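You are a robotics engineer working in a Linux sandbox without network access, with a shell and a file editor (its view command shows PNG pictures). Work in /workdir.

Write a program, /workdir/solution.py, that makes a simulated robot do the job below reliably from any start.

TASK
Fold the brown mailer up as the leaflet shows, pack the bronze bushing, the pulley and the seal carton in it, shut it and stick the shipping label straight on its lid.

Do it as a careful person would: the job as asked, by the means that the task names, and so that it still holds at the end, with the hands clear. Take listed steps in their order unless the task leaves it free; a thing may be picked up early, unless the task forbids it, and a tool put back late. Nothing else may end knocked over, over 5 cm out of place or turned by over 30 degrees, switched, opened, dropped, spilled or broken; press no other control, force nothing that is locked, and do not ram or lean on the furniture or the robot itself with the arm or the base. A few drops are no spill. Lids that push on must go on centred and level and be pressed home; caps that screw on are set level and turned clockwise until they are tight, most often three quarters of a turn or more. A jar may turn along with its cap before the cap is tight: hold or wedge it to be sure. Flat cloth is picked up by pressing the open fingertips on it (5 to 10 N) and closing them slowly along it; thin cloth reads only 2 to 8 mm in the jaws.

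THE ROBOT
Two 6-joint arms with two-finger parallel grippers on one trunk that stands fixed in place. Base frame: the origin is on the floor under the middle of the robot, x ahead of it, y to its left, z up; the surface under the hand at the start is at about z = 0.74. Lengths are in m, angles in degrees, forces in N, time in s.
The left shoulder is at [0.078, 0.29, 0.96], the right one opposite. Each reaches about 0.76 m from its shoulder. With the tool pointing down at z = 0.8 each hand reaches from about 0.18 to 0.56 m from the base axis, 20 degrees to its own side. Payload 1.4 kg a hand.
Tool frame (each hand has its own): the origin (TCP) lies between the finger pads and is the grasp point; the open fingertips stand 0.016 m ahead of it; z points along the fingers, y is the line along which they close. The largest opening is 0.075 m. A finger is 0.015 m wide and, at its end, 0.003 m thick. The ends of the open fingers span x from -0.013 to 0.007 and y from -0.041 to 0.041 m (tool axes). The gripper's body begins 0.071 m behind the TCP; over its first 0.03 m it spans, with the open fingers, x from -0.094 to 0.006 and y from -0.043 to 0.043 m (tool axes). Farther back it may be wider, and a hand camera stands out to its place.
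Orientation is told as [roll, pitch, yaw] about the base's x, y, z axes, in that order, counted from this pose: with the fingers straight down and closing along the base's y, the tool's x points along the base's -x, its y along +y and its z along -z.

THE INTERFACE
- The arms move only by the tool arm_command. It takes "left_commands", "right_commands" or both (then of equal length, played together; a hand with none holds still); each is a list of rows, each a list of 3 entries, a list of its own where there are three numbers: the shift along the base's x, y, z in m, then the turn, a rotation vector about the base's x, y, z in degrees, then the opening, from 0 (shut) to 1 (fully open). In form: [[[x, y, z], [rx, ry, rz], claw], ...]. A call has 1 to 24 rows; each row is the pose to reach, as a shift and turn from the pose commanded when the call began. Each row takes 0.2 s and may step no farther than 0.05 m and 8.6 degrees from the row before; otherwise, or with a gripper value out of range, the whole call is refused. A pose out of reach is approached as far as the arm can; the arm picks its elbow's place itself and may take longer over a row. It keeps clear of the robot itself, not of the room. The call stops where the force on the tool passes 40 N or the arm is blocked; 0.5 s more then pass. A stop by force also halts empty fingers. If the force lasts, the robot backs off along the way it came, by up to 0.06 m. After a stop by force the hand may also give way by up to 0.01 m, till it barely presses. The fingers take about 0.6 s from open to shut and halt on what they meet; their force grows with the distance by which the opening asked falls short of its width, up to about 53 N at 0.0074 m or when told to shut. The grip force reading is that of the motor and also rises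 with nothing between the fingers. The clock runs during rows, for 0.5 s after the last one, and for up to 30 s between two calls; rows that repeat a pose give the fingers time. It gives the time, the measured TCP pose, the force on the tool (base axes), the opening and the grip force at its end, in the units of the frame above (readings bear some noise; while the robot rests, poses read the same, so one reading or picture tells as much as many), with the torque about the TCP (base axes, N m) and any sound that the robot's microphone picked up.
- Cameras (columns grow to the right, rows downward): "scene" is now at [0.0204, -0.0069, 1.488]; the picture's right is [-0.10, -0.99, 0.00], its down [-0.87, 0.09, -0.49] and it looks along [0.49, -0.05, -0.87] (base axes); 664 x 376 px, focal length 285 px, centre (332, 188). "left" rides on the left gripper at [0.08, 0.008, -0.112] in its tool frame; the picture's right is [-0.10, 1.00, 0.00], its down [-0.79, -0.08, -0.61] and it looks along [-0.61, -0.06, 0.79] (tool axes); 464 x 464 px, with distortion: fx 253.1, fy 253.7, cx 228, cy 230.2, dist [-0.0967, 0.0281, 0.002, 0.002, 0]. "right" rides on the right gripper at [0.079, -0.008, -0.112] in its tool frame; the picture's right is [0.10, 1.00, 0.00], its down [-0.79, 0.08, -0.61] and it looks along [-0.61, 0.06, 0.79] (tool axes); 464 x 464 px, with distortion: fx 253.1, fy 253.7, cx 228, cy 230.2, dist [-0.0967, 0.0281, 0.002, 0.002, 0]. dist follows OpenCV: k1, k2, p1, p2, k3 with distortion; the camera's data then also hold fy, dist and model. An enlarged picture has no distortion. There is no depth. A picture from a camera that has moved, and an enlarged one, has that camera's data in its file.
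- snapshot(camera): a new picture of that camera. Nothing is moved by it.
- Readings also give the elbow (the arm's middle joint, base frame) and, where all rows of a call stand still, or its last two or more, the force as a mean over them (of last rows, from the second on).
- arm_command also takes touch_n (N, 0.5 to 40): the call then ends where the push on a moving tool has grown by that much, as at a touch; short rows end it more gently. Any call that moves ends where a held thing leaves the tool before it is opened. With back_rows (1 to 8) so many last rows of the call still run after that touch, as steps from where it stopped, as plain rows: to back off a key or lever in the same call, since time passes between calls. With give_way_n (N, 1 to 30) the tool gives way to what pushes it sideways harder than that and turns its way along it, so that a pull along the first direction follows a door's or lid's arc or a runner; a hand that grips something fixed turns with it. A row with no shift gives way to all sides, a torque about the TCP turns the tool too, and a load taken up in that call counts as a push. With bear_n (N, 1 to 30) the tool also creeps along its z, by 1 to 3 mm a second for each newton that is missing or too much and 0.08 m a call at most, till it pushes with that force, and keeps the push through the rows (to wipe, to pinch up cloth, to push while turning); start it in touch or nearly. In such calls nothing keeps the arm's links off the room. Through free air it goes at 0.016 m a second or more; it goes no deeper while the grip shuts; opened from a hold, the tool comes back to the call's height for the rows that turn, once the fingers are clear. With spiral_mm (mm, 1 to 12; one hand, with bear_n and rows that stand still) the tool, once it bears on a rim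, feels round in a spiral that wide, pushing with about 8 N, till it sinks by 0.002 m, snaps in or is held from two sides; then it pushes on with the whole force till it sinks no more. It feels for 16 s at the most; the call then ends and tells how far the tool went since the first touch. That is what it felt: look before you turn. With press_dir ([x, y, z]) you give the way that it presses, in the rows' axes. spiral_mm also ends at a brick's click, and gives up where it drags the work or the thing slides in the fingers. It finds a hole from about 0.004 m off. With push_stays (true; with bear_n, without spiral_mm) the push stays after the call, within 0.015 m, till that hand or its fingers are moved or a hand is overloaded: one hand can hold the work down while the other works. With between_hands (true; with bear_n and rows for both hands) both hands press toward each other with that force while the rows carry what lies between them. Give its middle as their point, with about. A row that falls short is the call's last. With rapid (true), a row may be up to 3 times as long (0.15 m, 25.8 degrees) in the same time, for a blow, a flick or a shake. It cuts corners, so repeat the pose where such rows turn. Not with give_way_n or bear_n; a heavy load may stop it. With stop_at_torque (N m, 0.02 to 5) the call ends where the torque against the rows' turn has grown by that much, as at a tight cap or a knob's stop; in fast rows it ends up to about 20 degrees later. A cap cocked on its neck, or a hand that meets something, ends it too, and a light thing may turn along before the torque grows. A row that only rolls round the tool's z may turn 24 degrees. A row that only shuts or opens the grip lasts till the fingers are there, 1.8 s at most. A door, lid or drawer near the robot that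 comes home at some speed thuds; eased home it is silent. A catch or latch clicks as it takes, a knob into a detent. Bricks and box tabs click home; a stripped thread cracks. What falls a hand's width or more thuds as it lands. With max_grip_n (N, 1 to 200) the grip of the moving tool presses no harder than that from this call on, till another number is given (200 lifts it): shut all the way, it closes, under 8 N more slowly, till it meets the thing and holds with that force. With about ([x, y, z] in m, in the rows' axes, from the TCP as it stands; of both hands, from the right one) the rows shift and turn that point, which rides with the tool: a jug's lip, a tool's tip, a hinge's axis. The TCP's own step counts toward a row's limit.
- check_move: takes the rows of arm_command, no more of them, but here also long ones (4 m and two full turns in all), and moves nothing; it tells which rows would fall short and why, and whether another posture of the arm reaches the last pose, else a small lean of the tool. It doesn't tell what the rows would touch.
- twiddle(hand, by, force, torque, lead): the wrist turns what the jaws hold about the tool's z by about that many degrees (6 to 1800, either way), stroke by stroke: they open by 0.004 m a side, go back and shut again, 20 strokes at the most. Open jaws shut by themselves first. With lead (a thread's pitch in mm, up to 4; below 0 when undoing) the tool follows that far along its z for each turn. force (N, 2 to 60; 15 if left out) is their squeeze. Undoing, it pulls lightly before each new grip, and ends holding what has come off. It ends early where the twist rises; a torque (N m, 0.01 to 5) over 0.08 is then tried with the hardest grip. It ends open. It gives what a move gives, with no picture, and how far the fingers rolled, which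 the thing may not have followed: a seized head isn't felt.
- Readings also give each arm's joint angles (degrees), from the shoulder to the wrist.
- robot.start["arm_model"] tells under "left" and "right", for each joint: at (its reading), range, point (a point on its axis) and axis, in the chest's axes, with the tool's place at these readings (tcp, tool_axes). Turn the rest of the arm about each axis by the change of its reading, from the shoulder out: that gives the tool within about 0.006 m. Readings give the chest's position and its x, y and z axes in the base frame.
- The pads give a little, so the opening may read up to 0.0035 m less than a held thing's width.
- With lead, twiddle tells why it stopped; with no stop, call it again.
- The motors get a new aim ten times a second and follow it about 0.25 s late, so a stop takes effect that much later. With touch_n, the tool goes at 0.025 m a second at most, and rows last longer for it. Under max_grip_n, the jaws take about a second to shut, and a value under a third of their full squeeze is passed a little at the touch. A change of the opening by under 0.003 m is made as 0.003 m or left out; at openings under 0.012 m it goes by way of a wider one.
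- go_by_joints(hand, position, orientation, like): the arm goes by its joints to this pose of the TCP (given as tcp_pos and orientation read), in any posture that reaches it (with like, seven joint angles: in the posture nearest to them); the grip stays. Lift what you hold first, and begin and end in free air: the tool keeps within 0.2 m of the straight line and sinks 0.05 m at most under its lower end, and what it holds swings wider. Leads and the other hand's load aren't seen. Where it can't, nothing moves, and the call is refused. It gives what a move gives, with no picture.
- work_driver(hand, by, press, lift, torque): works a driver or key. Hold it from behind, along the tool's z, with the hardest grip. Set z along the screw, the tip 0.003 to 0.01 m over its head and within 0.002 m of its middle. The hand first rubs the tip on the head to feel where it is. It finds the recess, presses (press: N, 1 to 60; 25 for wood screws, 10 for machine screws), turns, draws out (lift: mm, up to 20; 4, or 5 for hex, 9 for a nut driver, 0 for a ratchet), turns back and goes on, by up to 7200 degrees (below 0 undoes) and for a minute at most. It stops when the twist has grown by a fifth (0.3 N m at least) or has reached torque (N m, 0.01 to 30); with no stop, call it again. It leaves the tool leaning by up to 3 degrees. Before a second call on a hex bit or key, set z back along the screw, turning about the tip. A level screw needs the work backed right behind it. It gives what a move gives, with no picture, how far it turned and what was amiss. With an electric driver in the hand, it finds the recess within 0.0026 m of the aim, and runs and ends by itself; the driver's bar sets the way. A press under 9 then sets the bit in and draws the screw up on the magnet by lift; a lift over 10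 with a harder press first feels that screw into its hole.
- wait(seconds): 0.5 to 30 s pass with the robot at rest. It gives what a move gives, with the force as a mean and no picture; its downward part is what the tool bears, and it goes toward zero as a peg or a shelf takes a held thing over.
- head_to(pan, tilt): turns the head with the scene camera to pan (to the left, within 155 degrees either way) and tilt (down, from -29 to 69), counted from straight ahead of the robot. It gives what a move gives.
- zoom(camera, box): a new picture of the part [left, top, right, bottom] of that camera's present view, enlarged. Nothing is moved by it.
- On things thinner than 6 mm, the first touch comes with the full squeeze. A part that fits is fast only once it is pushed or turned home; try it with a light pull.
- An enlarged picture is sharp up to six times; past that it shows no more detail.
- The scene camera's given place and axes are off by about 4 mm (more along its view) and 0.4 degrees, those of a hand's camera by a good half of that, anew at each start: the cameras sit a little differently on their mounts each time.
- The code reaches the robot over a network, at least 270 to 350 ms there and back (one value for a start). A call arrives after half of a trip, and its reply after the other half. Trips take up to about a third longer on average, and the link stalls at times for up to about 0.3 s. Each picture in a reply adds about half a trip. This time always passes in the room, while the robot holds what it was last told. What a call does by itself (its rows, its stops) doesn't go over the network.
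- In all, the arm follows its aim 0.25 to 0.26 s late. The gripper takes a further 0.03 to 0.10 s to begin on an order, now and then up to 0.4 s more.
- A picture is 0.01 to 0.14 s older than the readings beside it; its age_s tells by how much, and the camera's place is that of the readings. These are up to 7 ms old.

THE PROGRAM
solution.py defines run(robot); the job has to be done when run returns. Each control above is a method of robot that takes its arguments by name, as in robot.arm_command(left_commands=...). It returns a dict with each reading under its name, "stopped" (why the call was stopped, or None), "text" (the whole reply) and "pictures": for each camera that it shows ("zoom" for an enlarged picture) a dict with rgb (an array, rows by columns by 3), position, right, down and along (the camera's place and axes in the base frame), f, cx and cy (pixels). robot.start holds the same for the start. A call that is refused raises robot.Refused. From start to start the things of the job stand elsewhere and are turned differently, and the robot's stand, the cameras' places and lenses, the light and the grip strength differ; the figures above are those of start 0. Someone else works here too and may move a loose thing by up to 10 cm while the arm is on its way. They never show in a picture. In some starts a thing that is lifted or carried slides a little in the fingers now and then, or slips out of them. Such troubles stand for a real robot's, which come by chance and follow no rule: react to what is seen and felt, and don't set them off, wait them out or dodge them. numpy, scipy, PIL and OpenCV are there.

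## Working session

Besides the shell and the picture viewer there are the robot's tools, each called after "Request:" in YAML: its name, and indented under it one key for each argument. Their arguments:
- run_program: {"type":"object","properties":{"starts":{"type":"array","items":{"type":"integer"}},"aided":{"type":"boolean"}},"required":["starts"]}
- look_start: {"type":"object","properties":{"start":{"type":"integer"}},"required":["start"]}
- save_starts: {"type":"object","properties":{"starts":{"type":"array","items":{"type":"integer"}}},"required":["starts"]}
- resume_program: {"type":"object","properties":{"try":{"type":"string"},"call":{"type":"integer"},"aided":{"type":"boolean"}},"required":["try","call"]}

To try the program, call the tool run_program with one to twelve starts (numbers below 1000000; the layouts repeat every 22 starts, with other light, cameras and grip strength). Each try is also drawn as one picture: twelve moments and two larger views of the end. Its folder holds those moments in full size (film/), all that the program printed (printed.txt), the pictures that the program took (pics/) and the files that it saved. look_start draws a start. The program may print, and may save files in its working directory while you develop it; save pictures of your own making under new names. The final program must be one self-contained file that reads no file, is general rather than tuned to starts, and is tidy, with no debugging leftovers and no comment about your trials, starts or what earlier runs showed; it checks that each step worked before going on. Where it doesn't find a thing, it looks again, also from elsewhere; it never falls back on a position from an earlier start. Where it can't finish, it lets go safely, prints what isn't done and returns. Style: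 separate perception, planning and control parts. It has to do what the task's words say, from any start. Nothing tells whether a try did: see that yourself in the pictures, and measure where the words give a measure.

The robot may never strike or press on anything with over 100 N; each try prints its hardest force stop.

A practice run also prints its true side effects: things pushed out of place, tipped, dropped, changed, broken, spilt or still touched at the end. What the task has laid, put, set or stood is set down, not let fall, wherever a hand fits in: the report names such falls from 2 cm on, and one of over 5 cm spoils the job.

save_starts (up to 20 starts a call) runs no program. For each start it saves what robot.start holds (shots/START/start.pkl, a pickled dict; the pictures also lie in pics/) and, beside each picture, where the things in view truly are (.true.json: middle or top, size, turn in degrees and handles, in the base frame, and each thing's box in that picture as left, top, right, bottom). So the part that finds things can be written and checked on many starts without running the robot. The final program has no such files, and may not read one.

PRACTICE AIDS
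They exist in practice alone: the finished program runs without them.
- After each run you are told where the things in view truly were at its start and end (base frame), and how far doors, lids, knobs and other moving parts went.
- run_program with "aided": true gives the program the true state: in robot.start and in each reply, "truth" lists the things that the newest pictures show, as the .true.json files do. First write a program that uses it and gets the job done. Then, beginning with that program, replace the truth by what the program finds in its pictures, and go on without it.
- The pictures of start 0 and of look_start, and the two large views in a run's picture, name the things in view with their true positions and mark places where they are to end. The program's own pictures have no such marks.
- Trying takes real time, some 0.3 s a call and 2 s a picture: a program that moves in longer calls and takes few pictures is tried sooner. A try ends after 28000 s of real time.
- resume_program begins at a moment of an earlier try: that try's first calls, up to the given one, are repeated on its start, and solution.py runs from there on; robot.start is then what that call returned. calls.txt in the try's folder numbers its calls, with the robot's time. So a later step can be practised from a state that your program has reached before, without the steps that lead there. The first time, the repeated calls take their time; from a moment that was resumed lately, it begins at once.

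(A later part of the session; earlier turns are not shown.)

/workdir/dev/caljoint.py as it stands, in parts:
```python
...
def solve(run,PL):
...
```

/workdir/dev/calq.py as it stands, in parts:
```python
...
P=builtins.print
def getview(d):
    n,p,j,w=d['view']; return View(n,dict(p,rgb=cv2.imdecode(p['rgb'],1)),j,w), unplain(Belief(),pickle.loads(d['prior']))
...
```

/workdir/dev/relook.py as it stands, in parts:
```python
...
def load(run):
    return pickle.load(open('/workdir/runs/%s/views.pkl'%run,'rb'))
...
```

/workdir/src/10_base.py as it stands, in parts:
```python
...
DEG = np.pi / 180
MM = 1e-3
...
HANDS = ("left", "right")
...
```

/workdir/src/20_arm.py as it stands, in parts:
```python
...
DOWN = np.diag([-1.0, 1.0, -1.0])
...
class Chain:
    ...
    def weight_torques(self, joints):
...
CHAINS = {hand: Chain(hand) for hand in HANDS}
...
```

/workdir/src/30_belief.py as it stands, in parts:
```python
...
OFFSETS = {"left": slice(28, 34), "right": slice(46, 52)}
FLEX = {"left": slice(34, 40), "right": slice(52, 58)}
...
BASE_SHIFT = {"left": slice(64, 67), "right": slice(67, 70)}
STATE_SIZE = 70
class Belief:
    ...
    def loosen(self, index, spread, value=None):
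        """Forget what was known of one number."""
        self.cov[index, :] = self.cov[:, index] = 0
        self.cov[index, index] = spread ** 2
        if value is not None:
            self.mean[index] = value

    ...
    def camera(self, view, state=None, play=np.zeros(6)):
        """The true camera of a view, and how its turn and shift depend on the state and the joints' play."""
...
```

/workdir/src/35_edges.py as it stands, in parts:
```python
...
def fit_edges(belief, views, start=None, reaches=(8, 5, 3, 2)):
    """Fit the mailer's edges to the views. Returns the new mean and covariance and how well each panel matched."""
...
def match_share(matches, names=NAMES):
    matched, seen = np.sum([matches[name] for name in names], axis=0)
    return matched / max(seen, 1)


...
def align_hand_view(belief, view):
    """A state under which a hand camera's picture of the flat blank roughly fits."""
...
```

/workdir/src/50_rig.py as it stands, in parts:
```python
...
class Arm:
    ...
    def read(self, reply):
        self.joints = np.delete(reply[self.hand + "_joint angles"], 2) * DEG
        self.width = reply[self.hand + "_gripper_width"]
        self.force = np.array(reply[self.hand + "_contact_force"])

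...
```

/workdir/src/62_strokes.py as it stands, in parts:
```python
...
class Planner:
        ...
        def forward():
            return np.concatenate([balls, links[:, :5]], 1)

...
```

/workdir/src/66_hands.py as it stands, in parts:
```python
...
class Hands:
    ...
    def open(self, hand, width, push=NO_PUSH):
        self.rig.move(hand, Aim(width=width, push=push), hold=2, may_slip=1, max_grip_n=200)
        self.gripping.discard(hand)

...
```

```bash
cd /workdir && cat > tmp/calr.py <<'E'
import sys; A_=sys.argv[1:]; sys.argv=['x']; exec(open('/workdir/dev/calq.py').read())
out=[]
for run in A_:
    try: V=pickle.load(open('/workdir/runs/%s/views.pkl'%run,'rb'))
    except Exception as e: P(run,e); continue
    hv=[k for k in range(2,min(22,len(V)-1)) if V[k]['view'][0]!='scene' and V[k]['n']<52]
    if not hv: continue
    vs=[getview(V[k]) for k in hv]; last=getview(V[hv[-1]+1])[1]; first=vs[0][1]; first.colours=last.colours
    used=[v for (v,b),k in zip(vs,hv) if np.abs(getview(V[k+1])[1].mean-b.mean).max()>1e-9 and v.joints[v.name][2]>55*DEG]
    for h in HANDS:
        for i in range(3): first.loosen(BASE_SHIFT[h].start+i,20*MM)
        for i in range(3): first.loosen(OFFSETS[h].start+i,1.0*DEG)
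        for i in range(3,6): first.loosen(OFFSETS[h].start+i,3.5*DEG)
    mean,cov,m=fit_edges(first,used,last.mean,(5,3,2,2))
    for h in HANDS:
        ch=CHAINS[h]; q=ch.solve(np.array([.38,.3*ch.side,.82]),DOWN); tcp,_,pts,axes=ch.forward(q); J=np.cross(axes,tcp-pts).T
        e=mean[OFFSETS[h]]+mean[FLEX[h]]*ch.weight_torques(q); M=np.zeros((3,STATE_SIZE)); M[:,OFFSETS[h]]=J; M[:,BASE_SHIFT[h]]=np.eye(3)
        P(run,h[0],sum(v.name==h for v in used),'offs',np.round(mean[OFFSETS[h]]/DEG,1).tolist(),'s',np.round(mean[BASE_SHIFT[h]]*1e3).astype(int).tolist(),'s+Jd',np.round(M@mean*1e3).astype(int).tolist(),'sd',np.round(np.sqrt(np.diag(M@cov@M.T))*1e3,1).tolist(),'fl',np.round(mean[FLEX[h]][1:5]/DEG,2).tolist(),'q3',[int(v.joints[h][2]/DEG) for v,b in vs if v.name==h])
E
ls runs | grep "^109\|^110" | tr '\n' ' '; (python3 tmp/calr.py $(ls runs | grep "^109_") > tmp/calr1.txt 2>&1 & python3 tmp/calr.py $(ls runs | grep "^110_") > tmp/calr2.txt 2>&1; wait); cat tmp/calr1.txt tmp/calr2.txt
```

```text
109_start1 109_start10 109_start11 109_start12 109_start15 109_start16 109_start18 109_start19 109_start21 109_start3 109_start4 109_start6 110_start15 110_start21 110_start22 110_start24 110_start29 110_start31 110_start32 110_start35 110_start36 110_start39 110_start4 110_start42 109_start1 l 4 offs [0.6, -0.6, 0.2, 2.3, 2.8, -5.6] s [7, -5, 1] s+Jd [-3, 4, 5] sd [5.7, 5.2, 2.4] fl [0.03, 0.07, 0.33, 0.36] q3 [115, 60, 52, 134, 71, 51]
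109_start1 r 4 offs [-0.1, -0.3, -0.5, -3.3, 0.3, 0.1] s [-20, 2, 2] s+Jd [-2, 1, 3] sd [5.9, 5.2, 3.1] fl [0.04, 0.04, 0.2, 0.33] q3 [38, 26, 125, 64, 102, 89]
109_start10 l 4 offs [-0.1, -0.4, 0.1, 0.1, 0.5, 1.5] s [-1, 4, 3] s+Jd [-1, 5, 4] sd [5.7, 5.2, 2.4] fl [0.04, 0.08, 0.29, 0.31] q3 [120, 63, 43, 131, 49, 72]
109_start10 r 4 offs [0.1, -0.5, 0.0, 3.3, -0.0, 0.7] s [13, 3, -2] s+Jd [0, 4, 3] sd [6.0, 5.3, 3.2] fl [0.05, 0.06, 0.32, 0.29] q3 [47, 51, 100, 55, 124, 98]
109_start11 l 5 offs [-0.8, -0.5, 0.1, -0.7, -1.3, -0.9] s [-9, -4, 2] s+Jd [-5, -2, 4] sd [5.8, 5.2, 2.6] fl [0.02, 0.09, 0.27, 0.29] q3 [126, 45, 71, 119, 114, 76]
109_start11 r 4 offs [0.6, -0.3, -0.3, -2.8, 1.5, -1.9] s [-15, -4, 4] s+Jd [-1, -6, 4] sd [6.0, 5.2, 3.2] fl [0.04, 0.07, 0.34, 0.22] q3 [82, 36, 65, 34, 110, 80]
109_start12 l 5 offs [0.1, 0.5, -0.0, -1.0, 0.9, 0.3] s [1, -2, 5] s+Jd [4, -1, 2] sd [5.7, 5.4, 2.3] fl [-0.02, 0.11, 0.3, 0.28] q3 [153, 48, 109, 55, 91, 113]
109_start12 r 6 offs [0.0, -0.1, 0.3, -1.7, -0.1, 4.0] s [-3, -5, 4] s+Jd [3, -2, 2] sd [5.9, 5.3, 2.4] fl [0.03, 0.05, 0.33, 0.33] q3 [83, 126, 74, 144, 67, 119]
109_start15 l 6 offs [0.5, -0.5, -0.7, -0.2, 1.7, 0.1] s [-7, -1, -1] s+Jd [-1, 1, 3] sd [5.6, 5.2, 2.2] fl [0.05, 0.06, 0.43, 0.23] q3 [75, 133, 58, 122, 66, 71]
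109_start15 r 3 offs [0.1, -0.0, -0.0, -1.3, 0.2, -2.8] s [-7, 1, 4] s+Jd [-1, -1, 3] sd [6.2, 5.4, 2.9] fl [0.05, 0.06, 0.3, 0.33] q3 [34, 48, 125, 61, 106, 29]
109_start16 l 4 offs [-0.2, -0.1, 0.1, -1.3, -0.4, 0.9] s [-2, 2, 6] s+Jd [3, 1, 5] sd [6.0, 5.3, 2.9] fl [0.09, 0.09, 0.3, 0.19] q3 [71, 41, 119, 122, 40, 81]
109_start16 r 5 offs [0.3, -0.6, 0.2, 1.2, 1.3, 3.7] s [5, -1, -3] s+Jd [0, -1, 0] sd [5.9, 5.3, 2.7] fl [0.01, 0.08, 0.38, 0.23] q3 [103, 51, 101, 56, 110, 94]
109_start18 l 5 offs [-0.0, -0.1, 0.1, -4.4, -0.0, -0.4] s [-15, 0, 7] s+Jd [3, 0, 4] sd [5.7, 5.2, 2.5] fl [0.03, 0.06, 0.29, 0.29] q3 [123, 140, 69, 57, 48, 76]
109_start18 r 4 offs [0.2, -0.2, 0.1, -2.4, 2.2, 0.3] s [-8, 1, 4] s+Jd [2, -4, 3] sd [5.8, 5.3, 2.6] fl [0.03, 0.1, 0.31, 0.15] q3 [92, 32, 138, 60, 54, 98]
109_start19 l 6 offs [-0.3, -0.6, -0.1, -2.3, 0.8, -1.8] s [-13, -2, 1] s+Jd [-2, 3, 4] sd [5.6, 5.1, 2.2] fl [0.05, 0.06, 0.43, 0.21] q3 [69, 130, 56, 74, 124, 117]
109_start19 r 3 offs [0.4, -0.4, 0.1, -0.4, 0.6, 3.8] s [1, 0, 2] s+Jd [3, 3, 3] sd [6.0, 5.4, 3.0] fl [0.03, 0.09, 0.38, 0.28] q3 [35, 32, 132, 61, 114, 35]
109_start21 l 1 offs [-0.0, 0.2, 0.1, 2.5, -0.9, -1.9] s [13, -1, 4] s+Jd [2, -3, 5] sd [7.9, 6.2, 5.9] fl [0.09, 0.09, 0.31, 0.3] q3 [43, 115, 78, 83, 42, 39, 93, 95, 63]
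109_start21 r 6 offs [-0.3, -0.5, 0.0, -2.8, -0.6, -0.2] s [-8, -1, 3] s+Jd [4, -1, 3] sd [5.6, 5.2, 2.0] fl [0.02, 0.06, 0.38, 0.22] q3 [144, 57, 128, 76, 113, 84]
109_start3 l 6 offs [0.5, 0.7, -0.2, 2.1, 2.5, 2.0] s [11, 4, 3] s+Jd [2, 7, 1] sd [5.7, 5.3, 2.1] fl [-0.01, 0.12, 0.26, 0.3] q3 [155, 92, 141, 66, 96, 64]
109_start3 r 6 offs [-0.0, -0.1, 0.2, 2.2, -0.1, 1.7] s [11, 1, 1] s+Jd [1, 3, 3] sd [5.8, 5.3, 2.2] fl [0.02, 0.07, 0.36, 0.25] q3 [110, 60, 114, 123, 67, 137]
109_start4 l 6 offs [-0.4, 0.0, -0.3, 4.2, -0.5, -2.8] s [23, 1, -2] s+Jd [7, 4, 2] sd [5.6, 5.2, 2.0] fl [0.01, 0.07, 0.34, 0.32] q3 [147, 79, 142, 109, 74, 139]
109_start4 r 5 offs [0.3, -0.5, -0.5, 3.6, 2.4, -0.8] s [16, 7, -5] s+Jd [5, 1, 2] sd [6.0, 5.3, 2.4] fl [0.02, 0.05, 0.31, 0.34] q3 [56, 143, 45, 106, 98, 57]
109_start6 l 4 offs [-0.0, -0.2, -0.2, -2.2, 1.2, -4.8] s [-15, -3, 3] s+Jd [-4, 4, 3] sd [5.8, 5.1, 2.5] fl [0.03, 0.06, 0.34, 0.27] q3 [50, 48, 128, 56, 63, 95]
109_start6 r 3 offs [0.2, -0.7, 0.4, -2.7, 1.5, 0.3] s [-13, 5, 3] s+Jd [-2, 2, 3] sd [6.0, 5.3, 3.3] fl [0.03, 0.09, 0.29, 0.3] q3 [80, 41, 126, 49, 50, 91]
110_start15 l 6 offs [0.5, -0.4, -0.6, -0.3, 1.7, 0.1] s [-7, -1, -1] s+Jd [-1, 1, 3] sd [5.6, 5.2, 2.2] fl [0.04, 0.06, 0.43, 0.23] q3 [75, 133, 59, 122, 67, 71]
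110_start15 r 3 offs [0.1, -0.1, -0.0, -1.2, 0.2, -2.8] s [-7, 1, 4] s+Jd [-1, -1, 3] sd [6.2, 5.4, 2.9] fl [0.05, 0.06, 0.3, 0.33] q3 [35, 48, 125, 62, 106, 31]
110_start21 l 1 offs [-0.0, 0.2, 0.1, 2.5, -0.9, -1.9] s [13, -2, 5] s+Jd [2, -3, 5] sd [7.9, 6.2, 5.9] fl [0.09, 0.09, 0.31, 0.3] q3 [44, 115, 78, 82, 43, 38, 93, 95, 63]
110_start21 r 5 offs [-0.1, -0.4, -0.0, -2.7, -0.5, 0.1] s [-8, -1, 3] s+Jd [4, 0, 3] sd [5.8, 5.2, 2.3] fl [0.01, 0.08, 0.3, 0.29] q3 [143, 57, 84, 50, 117, 115]
110_start22 l 3 offs [0.7, -0.5, 0.2, -1.7, 2.2, 0.3] s [-7, -3, 4] s+Jd [-1, -1, 4] sd [6.2, 5.6, 4.3] fl [0.06, 0.1, 0.24, 0.28] q3 [38, 44, 95, 105, 96, 54]
110_start22 r 4 offs [-0.1, -0.6, -0.1, 1.6, 0.5, -1.9] s [3, 2, -3] s+Jd [-2, -2, 2] sd [5.9, 5.3, 2.7] fl [0.04, 0.07, 0.19, 0.25] q3 [73, 54, 88, 54, 130, 105]
110_start24 l 5 offs [-0.1, -0.2, 0.1, -0.8, -1.2, -0.7] s [-1, 0, 3] s+Jd [2, -2, 3] sd [5.7, 5.2, 2.4] fl [0.03, 0.05, 0.43, 0.21] q3 [68, 48, 134, 61, 56, 109]
110_start24 r 5 offs [0.2, -0.4, -0.4, 4.0, 1.6, -3.0] s [11, 0, -3] s+Jd [-2, -6, 3] sd [6.0, 5.3, 2.9] fl [0.02, 0.06, 0.27, 0.32] q3 [99, 37, 125, 74, 86, 80]
110_start29 l 6 offs [-0.2, -0.9, -0.1, 1.2, -1.4, 0.0] s [9, -1, -1] s+Jd [6, -4, 5] sd [5.8, 5.3, 2.3] fl [0.08, 0.07, 0.36, 0.25] q3 [56, 58, 128, 122, 63, 113]
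110_start29 r 6 offs [-0.3, -0.2, -0.0, 2.7, 0.9, 1.9] s [12, -2, -1] s+Jd [1, -5, 2] sd [5.8, 5.3, 2.2] fl [0.02, 0.05, 0.39, 0.34] q3 [77, 63, 134, 67, 131, 109]
110_start31 l 5 offs [0.6, 0.6, -0.2, 3.8, 2.7, -3.8] s [10, -1, 0] s+Jd [-6, 7, 1] sd [5.8, 5.3, 2.3] fl [-0.04, 0.12, 0.23, 0.35] q3 [143, 72, 51, 117, 120, 56]
110_start31 r 5 offs [-0.1, -0.9, 0.1, 3.9, -0.2, -1.0] s [10, 7, -8] s+Jd [-5, 6, 0] sd [5.9, 5.3, 2.5] fl [0.04, 0.07, 0.28, 0.21] q3 [64, 54, 114, 59, 121, 92]
110_start32 l 5 offs [0.1, -0.4, 0.2, 0.2, 0.5, 1.5] s [1, 2, 2] s+Jd [0, 2, 3] sd [5.7, 5.2, 2.3] fl [0.01, 0.07, 0.28, 0.34] q3 [118, 63, 132, 65, 48, 105]
110_start32 r 3 offs [-0.4, -0.1, -0.0, 2.6, -0.2, 0.1] s [9, 3, 1] s+Jd [-2, 1, 3] sd [6.2, 5.5, 3.5] fl [0.08, 0.05, 0.32, 0.31] q3 [49, 33, 100, 98, 124, 34]
110_start35 l 5 offs [0.2, -0.0, -0.3, 2.8, 0.5, -0.0] s [10, 1, 0] s+Jd [0, 1, 3] sd [5.8, 5.3, 2.6] fl [0.02, 0.06, 0.34, 0.3] q3 [35, 123, 111, 57, 67, 106]
110_start35 r 3 offs [-0.1, -0.6, -0.2, -4.6, 0.4, -0.8] s [-22, 0, 6] s+Jd [0, -3, 5] sd [5.9, 5.5, 3.5] fl [0.05, 0.07, 0.4, 0.28] q3 [48, 27, 119, 44, 74, 89, 107]
110_start36 l 4 offs [0.0, -0.6, -0.3, -0.7, 1.7, -3.9] s [-9, 1, 2] s+Jd [-4, 8, 6] sd [6.0, 5.3, 2.7] fl [0.08, 0.07, 0.39, 0.22] q3 [60, 47, 118, 120, 46, 114]
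110_start36 r 5 offs [0.5, -0.6, -0.4, -2.6, 1.0, 1.6] s [-17, 3, 0] s+Jd [-2, 4, 2] sd [5.8, 5.3, 2.6] fl [0.05, 0.05, 0.4, 0.19] q3 [64, 53, 98, 114, 57, 110]
110_start39 l 6 offs [0.2, -0.7, -0.1, -1.8, 0.4, -0.1] s [-3, 1, 3] s+Jd [6, 1, 5] sd [5.6, 5.3, 1.9] fl [0.07, 0.09, 0.44, 0.31] q3 [145, 67, 87, 103, 136, 137]
110_start39 r 5 offs [-0.4, -0.1, -0.5, -0.5, -0.0, -1.5] s [-4, 2, 1] s+Jd [1, -1, 3] sd [5.9, 5.3, 2.4] fl [0.03, 0.05, 0.28, 0.33] q3 [66, 144, 45, 105, 55, 102]
110_start4 l 6 offs [-0.4, -0.0, -0.2, 4.1, -0.5, -2.8] s [23, 1, -2] s+Jd [7, 4, 1] sd [5.6, 5.2, 2.0] fl [0.01, 0.07, 0.34, 0.31] q3 [147, 78, 142, 108, 74, 139]
110_start4 r 5 offs [0.3, -0.5, -0.6, 3.7, 2.4, -0.8] s [16, 7, -5] s+Jd [5, 1, 2] sd [6.0, 5.3, 2.4] fl [0.02, 0.05, 0.33, 0.35] q3 [56, 142, 45, 106, 98, 56]
110_start42 l 4 offs [-0.3, -0.2, -0.2, -1.6, 0.7, -2.4] s [-7, -5, 3] s+Jd [2, 1, 3] sd [5.8, 5.2, 2.5] fl [0.03, 0.08, 0.45, 0.29] q3 [46, 129, 118, 48, 113, 66]
110_start42 r 4 offs [-0.1, -0.6, 0.1, 3.2, -1.1, 0.6] s [14, -5, -4] s+Jd [2, -1, 1] sd [6.0, 5.4, 3.1] fl [-0.01, 0.08, 0.35, 0.31] q3 [34, 115, 52, 115, 87, 78]
```

```bash
cd /workdir && cat > tmp/cals.py <<'E'
import sys; A_=sys.argv[1:]; sys.argv=['x']; exec(open('/workdir/dev/calq.py').read())
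for run in A_:
    V=pickle.load(open('/workdir/runs/%s/views.pkl'%run,'rb'))
    hv=[k for k in range(2,min(22,len(V)-1)) if V[k]['view'][0]!='scene' and V[k]['n']<52]
    vs=[getview(V[k]) for k in hv]; last=getview(V[hv[-1]+1])[1]; first=vs[0][1]; first.colours=last.colours
    used=[v for (v,b),k in zip(vs,hv) if np.abs(getview(V[k+1])[1].mean-b.mean).max()>1e-9 and v.joints[v.name][2]>55*DEG]
    for h in HANDS:
        for i in range(3): first.loosen(BASE_SHIFT[h].start+i,20*MM)
        for i in range(3): first.loosen(OFFSETS[h].start+i,0.6*DEG)
        for i in range(3,6): first.loosen(OFFSETS[h].start+i,3.5*DEG)
    mean,cov,m=fit_edges(first,used,last.mean,(5,3,2,2))
    for v,b in vs:
        h=v.name; q=v.joints[h]; s=mean[BASE_SHIFT[h]]
        if q[2]>55*DEG or np.linalg.norm(s)<7*MM: continue
        b=copy.deepcopy(first); b.mean=mean.copy(); b.cov=cov.copy()
        for i in range(3): b.loosen(BASE_SHIFT[h].start+i,15*MM)
        m2,c2,mm=fit_edges(b,[v],align_hand_view(b,v),(5,3,2))
        ch=CHAINS[h]; tcp,ax,pts,axes=ch.forward(q); J=np.vstack([np.cross(axes,tcp-pts).T,axes.T]); d=np.linalg.solve(J,np.r_[s,0,0,0])
        e=b.camera(v,m2)[0].position-b.camera(v,mean)[0].position
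        P(run,h[0],'q3 %d'%(q[2]/DEG),'s',np.round(s*1e3).astype(int).tolist(),'d3 %.0f |d| %.0f'%(d[2]/DEG,np.linalg.norm(d)/DEG),'cam err',np.round(e*1e3).astype(int).tolist(),'kept %.2f'%(1+e@s/(s@s)),'share %.2f'%match_share(mm))
E
(python3 tmp/cals.py $(ls runs | grep "^109_") > tmp/calr1.txt 2>&1 & python3 tmp/cals.py $(ls runs | grep "^110_") > tmp/calr2.txt 2>&1; wait); cat tmp/calr1.txt tmp/calr2.txt | sort -k9,9 | sed 's/start//' | awk '{for(i=1;i<=NF;i++) if($i=="d3") k=$(i+1); print k, $0}' | sort -n | cut -d' ' -f2-
```

```text
109_21 l q3 43 s [14, -1, 4] d3 -12 |d| 15 cam err [-4, -2, 1] kept 0.75 share 0.96
109_4 r q3 45 s [15, 7, -4] d3 -12 |d| 15 cam err [-1, 0, -1] kept 0.95 share 0.95
110_21 l q3 44 s [13, -1, 4] d3 -12 |d| 14 cam err [-4, -2, 1] kept 0.78 share 0.95
110_32 r q3 33 s [10, 3, 1] d3 -12 |d| 15 cam err [-6, -1, 4] kept 0.41 share 0.94
110_4 r q3 45 s [15, 7, -4] d3 -12 |d| 15 cam err [-1, 1, -1] kept 0.95 share 0.94
109_21 l q3 42 s [14, -1, 4] d3 -11 |d| 14 cam err [-4, -5, 6] kept 0.89 share 0.94
110_21 l q3 43 s [13, -1, 4] d3 -11 |d| 14 cam err [-4, -5, 6] kept 0.91 share 0.96
110_32 r q3 34 s [10, 3, 1] d3 -11 |d| 14 cam err [-2, -2, 4] kept 0.79 share 0.96
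110_21 l q3 38 s [13, -1, 4] d3 -10 |d| 12 cam err [8, 6, 1] kept 1.54 share 0.95
109_21 l q3 39 s [14, -1, 4] d3 -9 |d| 11 cam err [8, 6, 2] kept 1.56 share 0.92
109_10 r q3 51 s [12, 3, -1] d3 -8 |d| 10 cam err [-1, 0, 0] kept 0.93 share 0.98
110_24 r q3 37 s [11, 0, -3] d3 -7 |d| 9 cam err [-2, -2, -1] kept 0.88 share 0.98
110_35 l q3 35 s [10, 0, 0] d3 -7 |d| 9 cam err [-1, -1, 0] kept 0.89 share 0.99
109_10 r q3 47 s [12, 3, -1] d3 -6 |d| 7 cam err [-1, 1, -1] kept 0.95 share 0.97
110_31 r q3 54 s [10, 6, -6] d3 -6 |d| 7 cam err [-1, 1, -1] kept 0.98 share 0.95
110_42 r q3 52 s [14, -5, -4] d3 -6 |d| 8 cam err [0, 2, 0] kept 0.96 share 0.88
109_1 l q3 51 s [5, -5, 1] d3 -5 |d| 6 cam err [-2, -1, 1] kept 0.91 share 0.91
110_31 l q3 51 s [9, -1, -1] d3 -5 |d| 6 cam err [-4, 1, 1] kept 0.59 share 0.98
110_32 r q3 49 s [10, 3, 1] d3 -5 |d| 6 cam err [1, 0, 4] kept 1.08 share 0.96
110_42 r q3 34 s [14, -5, -4] d3 -5 |d| 6 cam err [-2, 1, -4] kept 0.94 share 0.96
109_1 l q3 52 s [5, -5, 1] d3 -4 |d| 5 cam err [0, 0, 0] kept 0.94 share 0.92
110_42 l q3 46 s [-6, -5, 3] d3 -1 |d| 3 cam err [-2, -1, 1] kept 1.26 share 0.91
110_22 l q3 38 s [-9, -3, 5] d3 -0 |d| 2 cam err [0, 0, 1] kept 1.02 share 0.99
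110_42 l q3 48 s [-6, -5, 3] d3 0 |d| 1 cam err [-2, -1, 1] kept 1.27 share 0.94
109_15 r q3 34 s [-7, 1, 4] d3 1 |d| 2 cam err [0, 1, 1] kept 1.07 share 1.00
109_16 l q3 40 s [-2, 2, 6] d3 1 |d| 2 cam err [0, 2, 4] kept 1.58 share 0.96
110_15 r q3 35 s [-7, 1, 4] d3 1 |d| 2 cam err [0, 1, 1] kept 1.08 share 1.00
109_16 l q3 41 s [-2, 2, 6] d3 2 |d| 2 cam err [0, -1, 3] kept 1.37 share 1.00
109_18 r q3 54 s [-8, 1, 5] d3 2 |d| 3 cam err [-1, 0, 0] kept 1.16 share 0.95
109_11 l q3 45 s [-8, -3, 2] d3 3 |d| 4 cam err [-1, -2, 1] kept 1.26 share 0.97
110_22 l q3 54 s [-9, -3, 5] d3 3 |d| 4 cam err [0, 2, 2] kept 1.04 share 0.99
109_15 r q3 48 s [-7, 1, 4] d3 4 |d| 6 cam err [-1, 0, 2] kept 1.22 share 0.96
109_18 r q3 32 s [-8, 1, 5] d3 4 |d| 5 cam err [-3, 0, 0] kept 1.24 share 0.99
109_6 l q3 50 s [-15, -3, 3] d3 4 |d| 5 cam err [-1, -1, 0] kept 1.08 share 1.00
110_15 r q3 48 s [-7, 1, 4] d3 4 |d| 6 cam err [-1, 0, 1] kept 1.23 share 0.96
110_22 l q3 44 s [-9, -3, 5] d3 4 |d| 5 cam err [-1, 1, 0] kept 1.05 share 0.99
110_36 l q3 47 s [-9, 1, 3] d3 4 |d| 5 cam err [-1, -2, -1] kept 1.09 share 0.99
110_15 r q3 31 s [-7, 1, 4] d3 5 |d| 7 cam err [-1, 0, 3] kept 1.23 share 0.99
110_21 r q3 50 s [-8, -1, 4] d3 5 |d| 6 cam err [1, -1, -1] kept 0.92 share 0.97
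110_35 r q3 48 s [-22, 0, 6] d3 5 |d| 7 cam err [-1, 2, 0] kept 1.05 share 1.00
109_1 r q3 38 s [-19, 2, 3] d3 6 |d| 7 cam err [0, -1, -1] kept 1.01 share 0.96
109_15 r q3 29 s [-7, 1, 4] d3 6 |d| 7 cam err [-1, 0, 3] kept 1.26 share 0.99
109_6 r q3 41 s [-14, 5, 4] d3 6 |d| 8 cam err [-1, -1, 0] kept 1.05 share 0.98
109_6 r q3 50 s [-14, 5, 4] d3 6 |d| 8 cam err [0, -1, 0] kept 0.95 share 0.96
110_36 l q3 46 s [-9, 1, 3] d3 6 |d| 7 cam err [1, 1, 2] kept 0.95 share 0.91
109_18 l q3 48 s [-15, 0, 7] d3 7 |d| 9 cam err [-3, -3, -2] kept 1.09 share 0.95
110_36 r q3 53 s [-17, 3, 1] d3 7 |d| 8 cam err [-2, 2, -2] kept 1.12 share 1.00
109_6 r q3 49 s [-14, 5, 4] d3 9 |d| 11 cam err [-1, 0, 0] kept 1.08 share 0.97
109_6 l q3 48 s [-15, -3, 3] d3 11 |d| 13 cam err [-3, -1, 1] kept 1.18 share 0.96
109_11 r q3 36 s [-16, -4, 4] d3 12 |d| 15 cam err [-2, 1, 1] kept 1.12 share 0.99
110_35 r q3 44 s [-22, 0, 6] d3 13 |d| 16 cam err [4, 1, -1] kept 0.83 share 0.98
109_11 r q3 34 s [-16, -4, 4] d3 16 |d| 20 cam err [0, 0, 1] kept 1.04 share 0.92
109_1 r q3 26 s [-19, 2, 3] d3 21 |d| 26 cam err [3, 4, -3] kept 0.86 share 0.99
110_35 r q3 27 s [-22, 0, 6] d3 28 |d| 34 cam err [9, 1, -5] kept 0.55 share 0.97
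```

```bash
cd /workdir && sed -n 1,175p src/64_folds.py
```

```text
# ======================================================================================
# Planning: the folds
#
# Card springs back about half way, so every crease is bent nearly flat onto itself.
# Places on the card are given in mm of the flat blank.
# ======================================================================================

SIGN = {"left": -1, "right": 1, "front": -1, "back": 1}


def far_spots(side):
    """Where the bottom may be held down while the other hand works at one side."""
    return [(-SIGN[side] * x, y) for x in (60, 40, 20) for y in (-15, 15)]


def touch_on(mailer, panel, spot, folds, force=0.0, shapes=None):
    """A touch on a panel's outer face when the mailer has some other folds; shapes are what to keep off."""
    shape = mailer.folded(folds)
    mailers = [shape] if shapes is None else [mailer.folded(other_folds) for other_folds in shapes]
    return Touch(shape.on_panel(panel, *spot, -1.4), mailers, shape.face(panel), force)


def coming_to(touch, far=0.07):
    """Touches that bring the tool along its length to a first one."""
    return [touch._replace(back=far * share, force=0.0) for share in (1, 0.65, 0.35, 0.15, 0)]


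class Pinch(NamedTuple):
    """One finger stands on a crease, the other takes the flat flap's edge and lifts it as the tool tilts."""
    hinge: np.ndarray
    outward: np.ndarray
    length: float
    axes: np.ndarray
    tilt: float

    def aim(self, tilt, width, shift=NO_PUSH, push=NO_PUSH):
        rotation = turn(np.cross(self.outward, UP), tilt)
        return Aim(self.hinge + shift + rotation @ self.outward * width / 2, rotation @ self.axes, width, push)

    def hovering(self):
        return drawn_back(self.aim(0, JAW_SPAN, -0.007 * self.outward), 0.045)

    def leaving(self):
        return self.aim(25, self.length, 0.06 * UP)._replace(width=None)


PINCH_FORCE = 22.0
PINCHES = {  # spots on the crease, the way to the flap's edge, the flap's length
    "tuck flap": ([(-30, 214.2), (0, 214.2), (30, 214.2)], (0, 1), 57.6),
    "front wall": ([(-40, -51.7), (40, -51.7)], (0, -1), 62.9),
    "left inner wall": ([(-163, -28), (-163, 28)], (-1, 0), 62.6),
    "right inner wall": ([(163, -28), (163, 28)], (1, 0), 62.6),
}


def plan_pinch(planner, mailer, crease):
    """The hand and the pinch with which a flat flap is best bent up."""
    spots, outward, length = PINCHES[crease]
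    outward = mailer.way(*outward, 0)
    along, options = np.cross(outward, UP), []
    for tilt, hand in itertools.product((36, 44, 52), HANDS):
        ways = list(itertools.product(spots, (-1, 1), range(-30, 46, 10)))
        pinches = [Pinch(mailer.at(*spot, 2.8), outward, length * MM, leaning(side * along, lean, side * along), tilt) for spot, side, lean in ways]
        cost, number = planner.choose(
            hand, [[pinch.hovering()] + [pinch.aim(a, pinch.length + 4 * MM, 4 * MM * UP, -PINCH_FORCE * UP) for a in (-3, 20, tilt)] for pinch in pinches],
            [[mailer.folded({crease: a})] for a in (0, 0, 17, tilt - 3)], planner.idle(other(hand)),
            np.array([(way[2] / 30) ** 2 + 2000 * max(planner.belief.table.front + 0.015 - pinch.hinge[0], 0) for way, pinch in zip(ways, pinches)]),
        )
        options.append((cost + (52 - tilt) / 6, hand, pinches[number]))
    return best_option(options)


def best_option(options):
    """The hand and the plan of the cheapest of some options."""
    cost, hand, plan = min(options, key=lambda option: option[0])
    require_room(hand, cost)
    return hand, plan


def back_wall_touches(mailer):
    """Entry, lift, swing and over-bending: the finger goes under the tuck flap and the lid to the wall."""
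    start, lid, tuck = (mailer.angles[crease] for crease in ("back wall", "lid", "tuck flap"))
    brushed = {"left lid wing": 25, "left back ear": 25}

    def arc(angle):
        shape = {"back wall": max(angle, start), "lid": min(lid, 90 - angle), **(brushed if angle < 120 and start < 25 else {})}
        return touch_on(mailer, "back wall", (-72, 106), {"back wall": angle}, 0.025 * angle + 0.2, [shape])

    entry, lift = coming_to(arc(min(start - 14, 50))), []
    if start < 25:
        entry = coming_to(Touch(mailer.at(-90, 262, 6), [mailer]), 0.05)[::4]
        lift = [Touch(mailer.at(-64, 260, 6), [mailer])] + [
            touch_on(mailer, "tuck flap", (-60, 252), {"back wall": a, "lid": 0.45 * a, "tuck flap": tuck + a, **brushed}, 0.3) for a in (10, 20, 30)
        ] + [touch_on(mailer, "lid", (-70, 165), {"back wall": 42, "lid": 12, **brushed}, 0.7)]
    return [entry, lift, [arc(a) for a in (55, 70, 90, 110, 130)], [arc(a) for a in (140, 150, 158)]]


def front_wall_touches(mailer):
    """Entry, lift, swing and over-bending of the front wall."""
    start = mailer.angles["front wall"]

    def arc(angle):
        ears = {side + " front ear": np.interp(angle, [134, 160], [0, -75]) for side in HANDS}
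        shape = {"front wall": max(np.interp(angle, [30, 75, 180], [50, 75, 180]), start), **ears}
        return touch_on(mailer, "front wall", (10, -103), {"front wall": angle}, 0.026 * angle + 0.2, [shape])

    entry, lift = coming_to(arc(min(start - 14, 50))), []
    if start < 40:
        edge = -BOTTOM_Y - 63 * cos(start)
        entry = coming_to(Touch(mailer.at(10, edge - 12, 7), [mailer]), 0.05)[::4]
        lift = [Touch(mailer.at(10, edge + 10, 8), [mailer.folded({"front wall": 40})], mailer.way(0, 1, 0), 0.5), arc(30), arc(45)]
    return [entry, lift, [arc(a) for a in (60, 75, 90, 110, 130)], [arc(a) for a in (140, 150, 158)]]


def fold_reached(mailer, crease, tip):
    """The angle at which fingertips on its outer face hold a wall."""
    panel = PANELS[crease]
    rotation, shift = mailer.frames[panel.parent]
    arm = (tip - shift) @ rotation - panel.pivot
    out = arm @ np.cross(UP, panel.axis)
    return (np.arctan2(arm[2], out) / DEG + 90) % 360 - 90 + 7 * MM / np.hypot(arm[2], out) / DEG


def nudge_touches(mailer, end, x, height, goal):
    """Entry and push that set the front or the back wall at an angle; friction then holds it there."""
    wall = end + " wall"
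    start = mailer.angles[wall]
    way = np.sign(goal - start)

    def touch(angle, force=0.0):
        shape = mailer.folded({wall: angle})
        place = shape.on_panel(wall, x, SIGN[end] * (BOTTOM_Y + height), -1.4 * way)
        return Touch(place, [shape if way * (angle - start) > 0 else mailer], way * shape.face(wall), force)

    return [coming_to(touch(start - 14 * way), 0.05), [touch(start), touch((start + goal) / 2), touch(goal, 1.0)]]


def ear_touches(mailer, side, end):
    """Entry and fold of an ear."""
    ear, wall = f"{side} {end} ear", end + " wall"
    start, upright = mailer.angles[ear], mailer.angles[wall]
    low = 12 if end == "front" else 17  # a higher push would tip the light front wall over till the ear scrapes

    def spot(out, up):
        return SIGN[side] * (90 + out), SIGN[end] * (BOTTOM_Y + up)

    first, second = (
        touch_on(mailer, ear, spot(out, low + 2 * (end == "front")), {ear: start - behind}, 0.0, [{}, {ear: start - give, wall: upright - 4}])
        for behind, out, give in ((38, 50, 10), (22, 42, 0))
    )
    fold = [second]
    for angle in np.linspace(start - 4, 168, int((168 - start) / 15) + 2):
        ahead = {ear: angle + np.interp(angle, [0, 70], [25, 0])}
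        swayed = {**ahead, wall: np.interp(angle, [0, 50, 110, 150], [upright, 93, 93, 78])}
        force = (0.45 * max(angle, 0) + 6) / 36 * (angle > start)
        place = spot(36, np.interp(angle, [5, 55, 90, 150], [low, 24, 30, 20]))
        fold.append(touch_on(mailer, ear, place, {ear: angle}, force, [ahead, swayed] if angle > 0 else [ahead]))
    return [coming_to(first), fold]


ROLL_Y = -22


def side_chain(side, outer, top, inner):
    return {side + " outer wall": outer, side + " wall top": top, side + " inner wall": inner}


def rolled_side(side):
    return {**side_chain(side, 90, 82, 98), side + " front ear": 90, side + " back ear": 90}


def roll_touches(planner, mailer, side):
    """Entry under the side's bent end, and the lift that stands the side up with its end hooked inward."""
```

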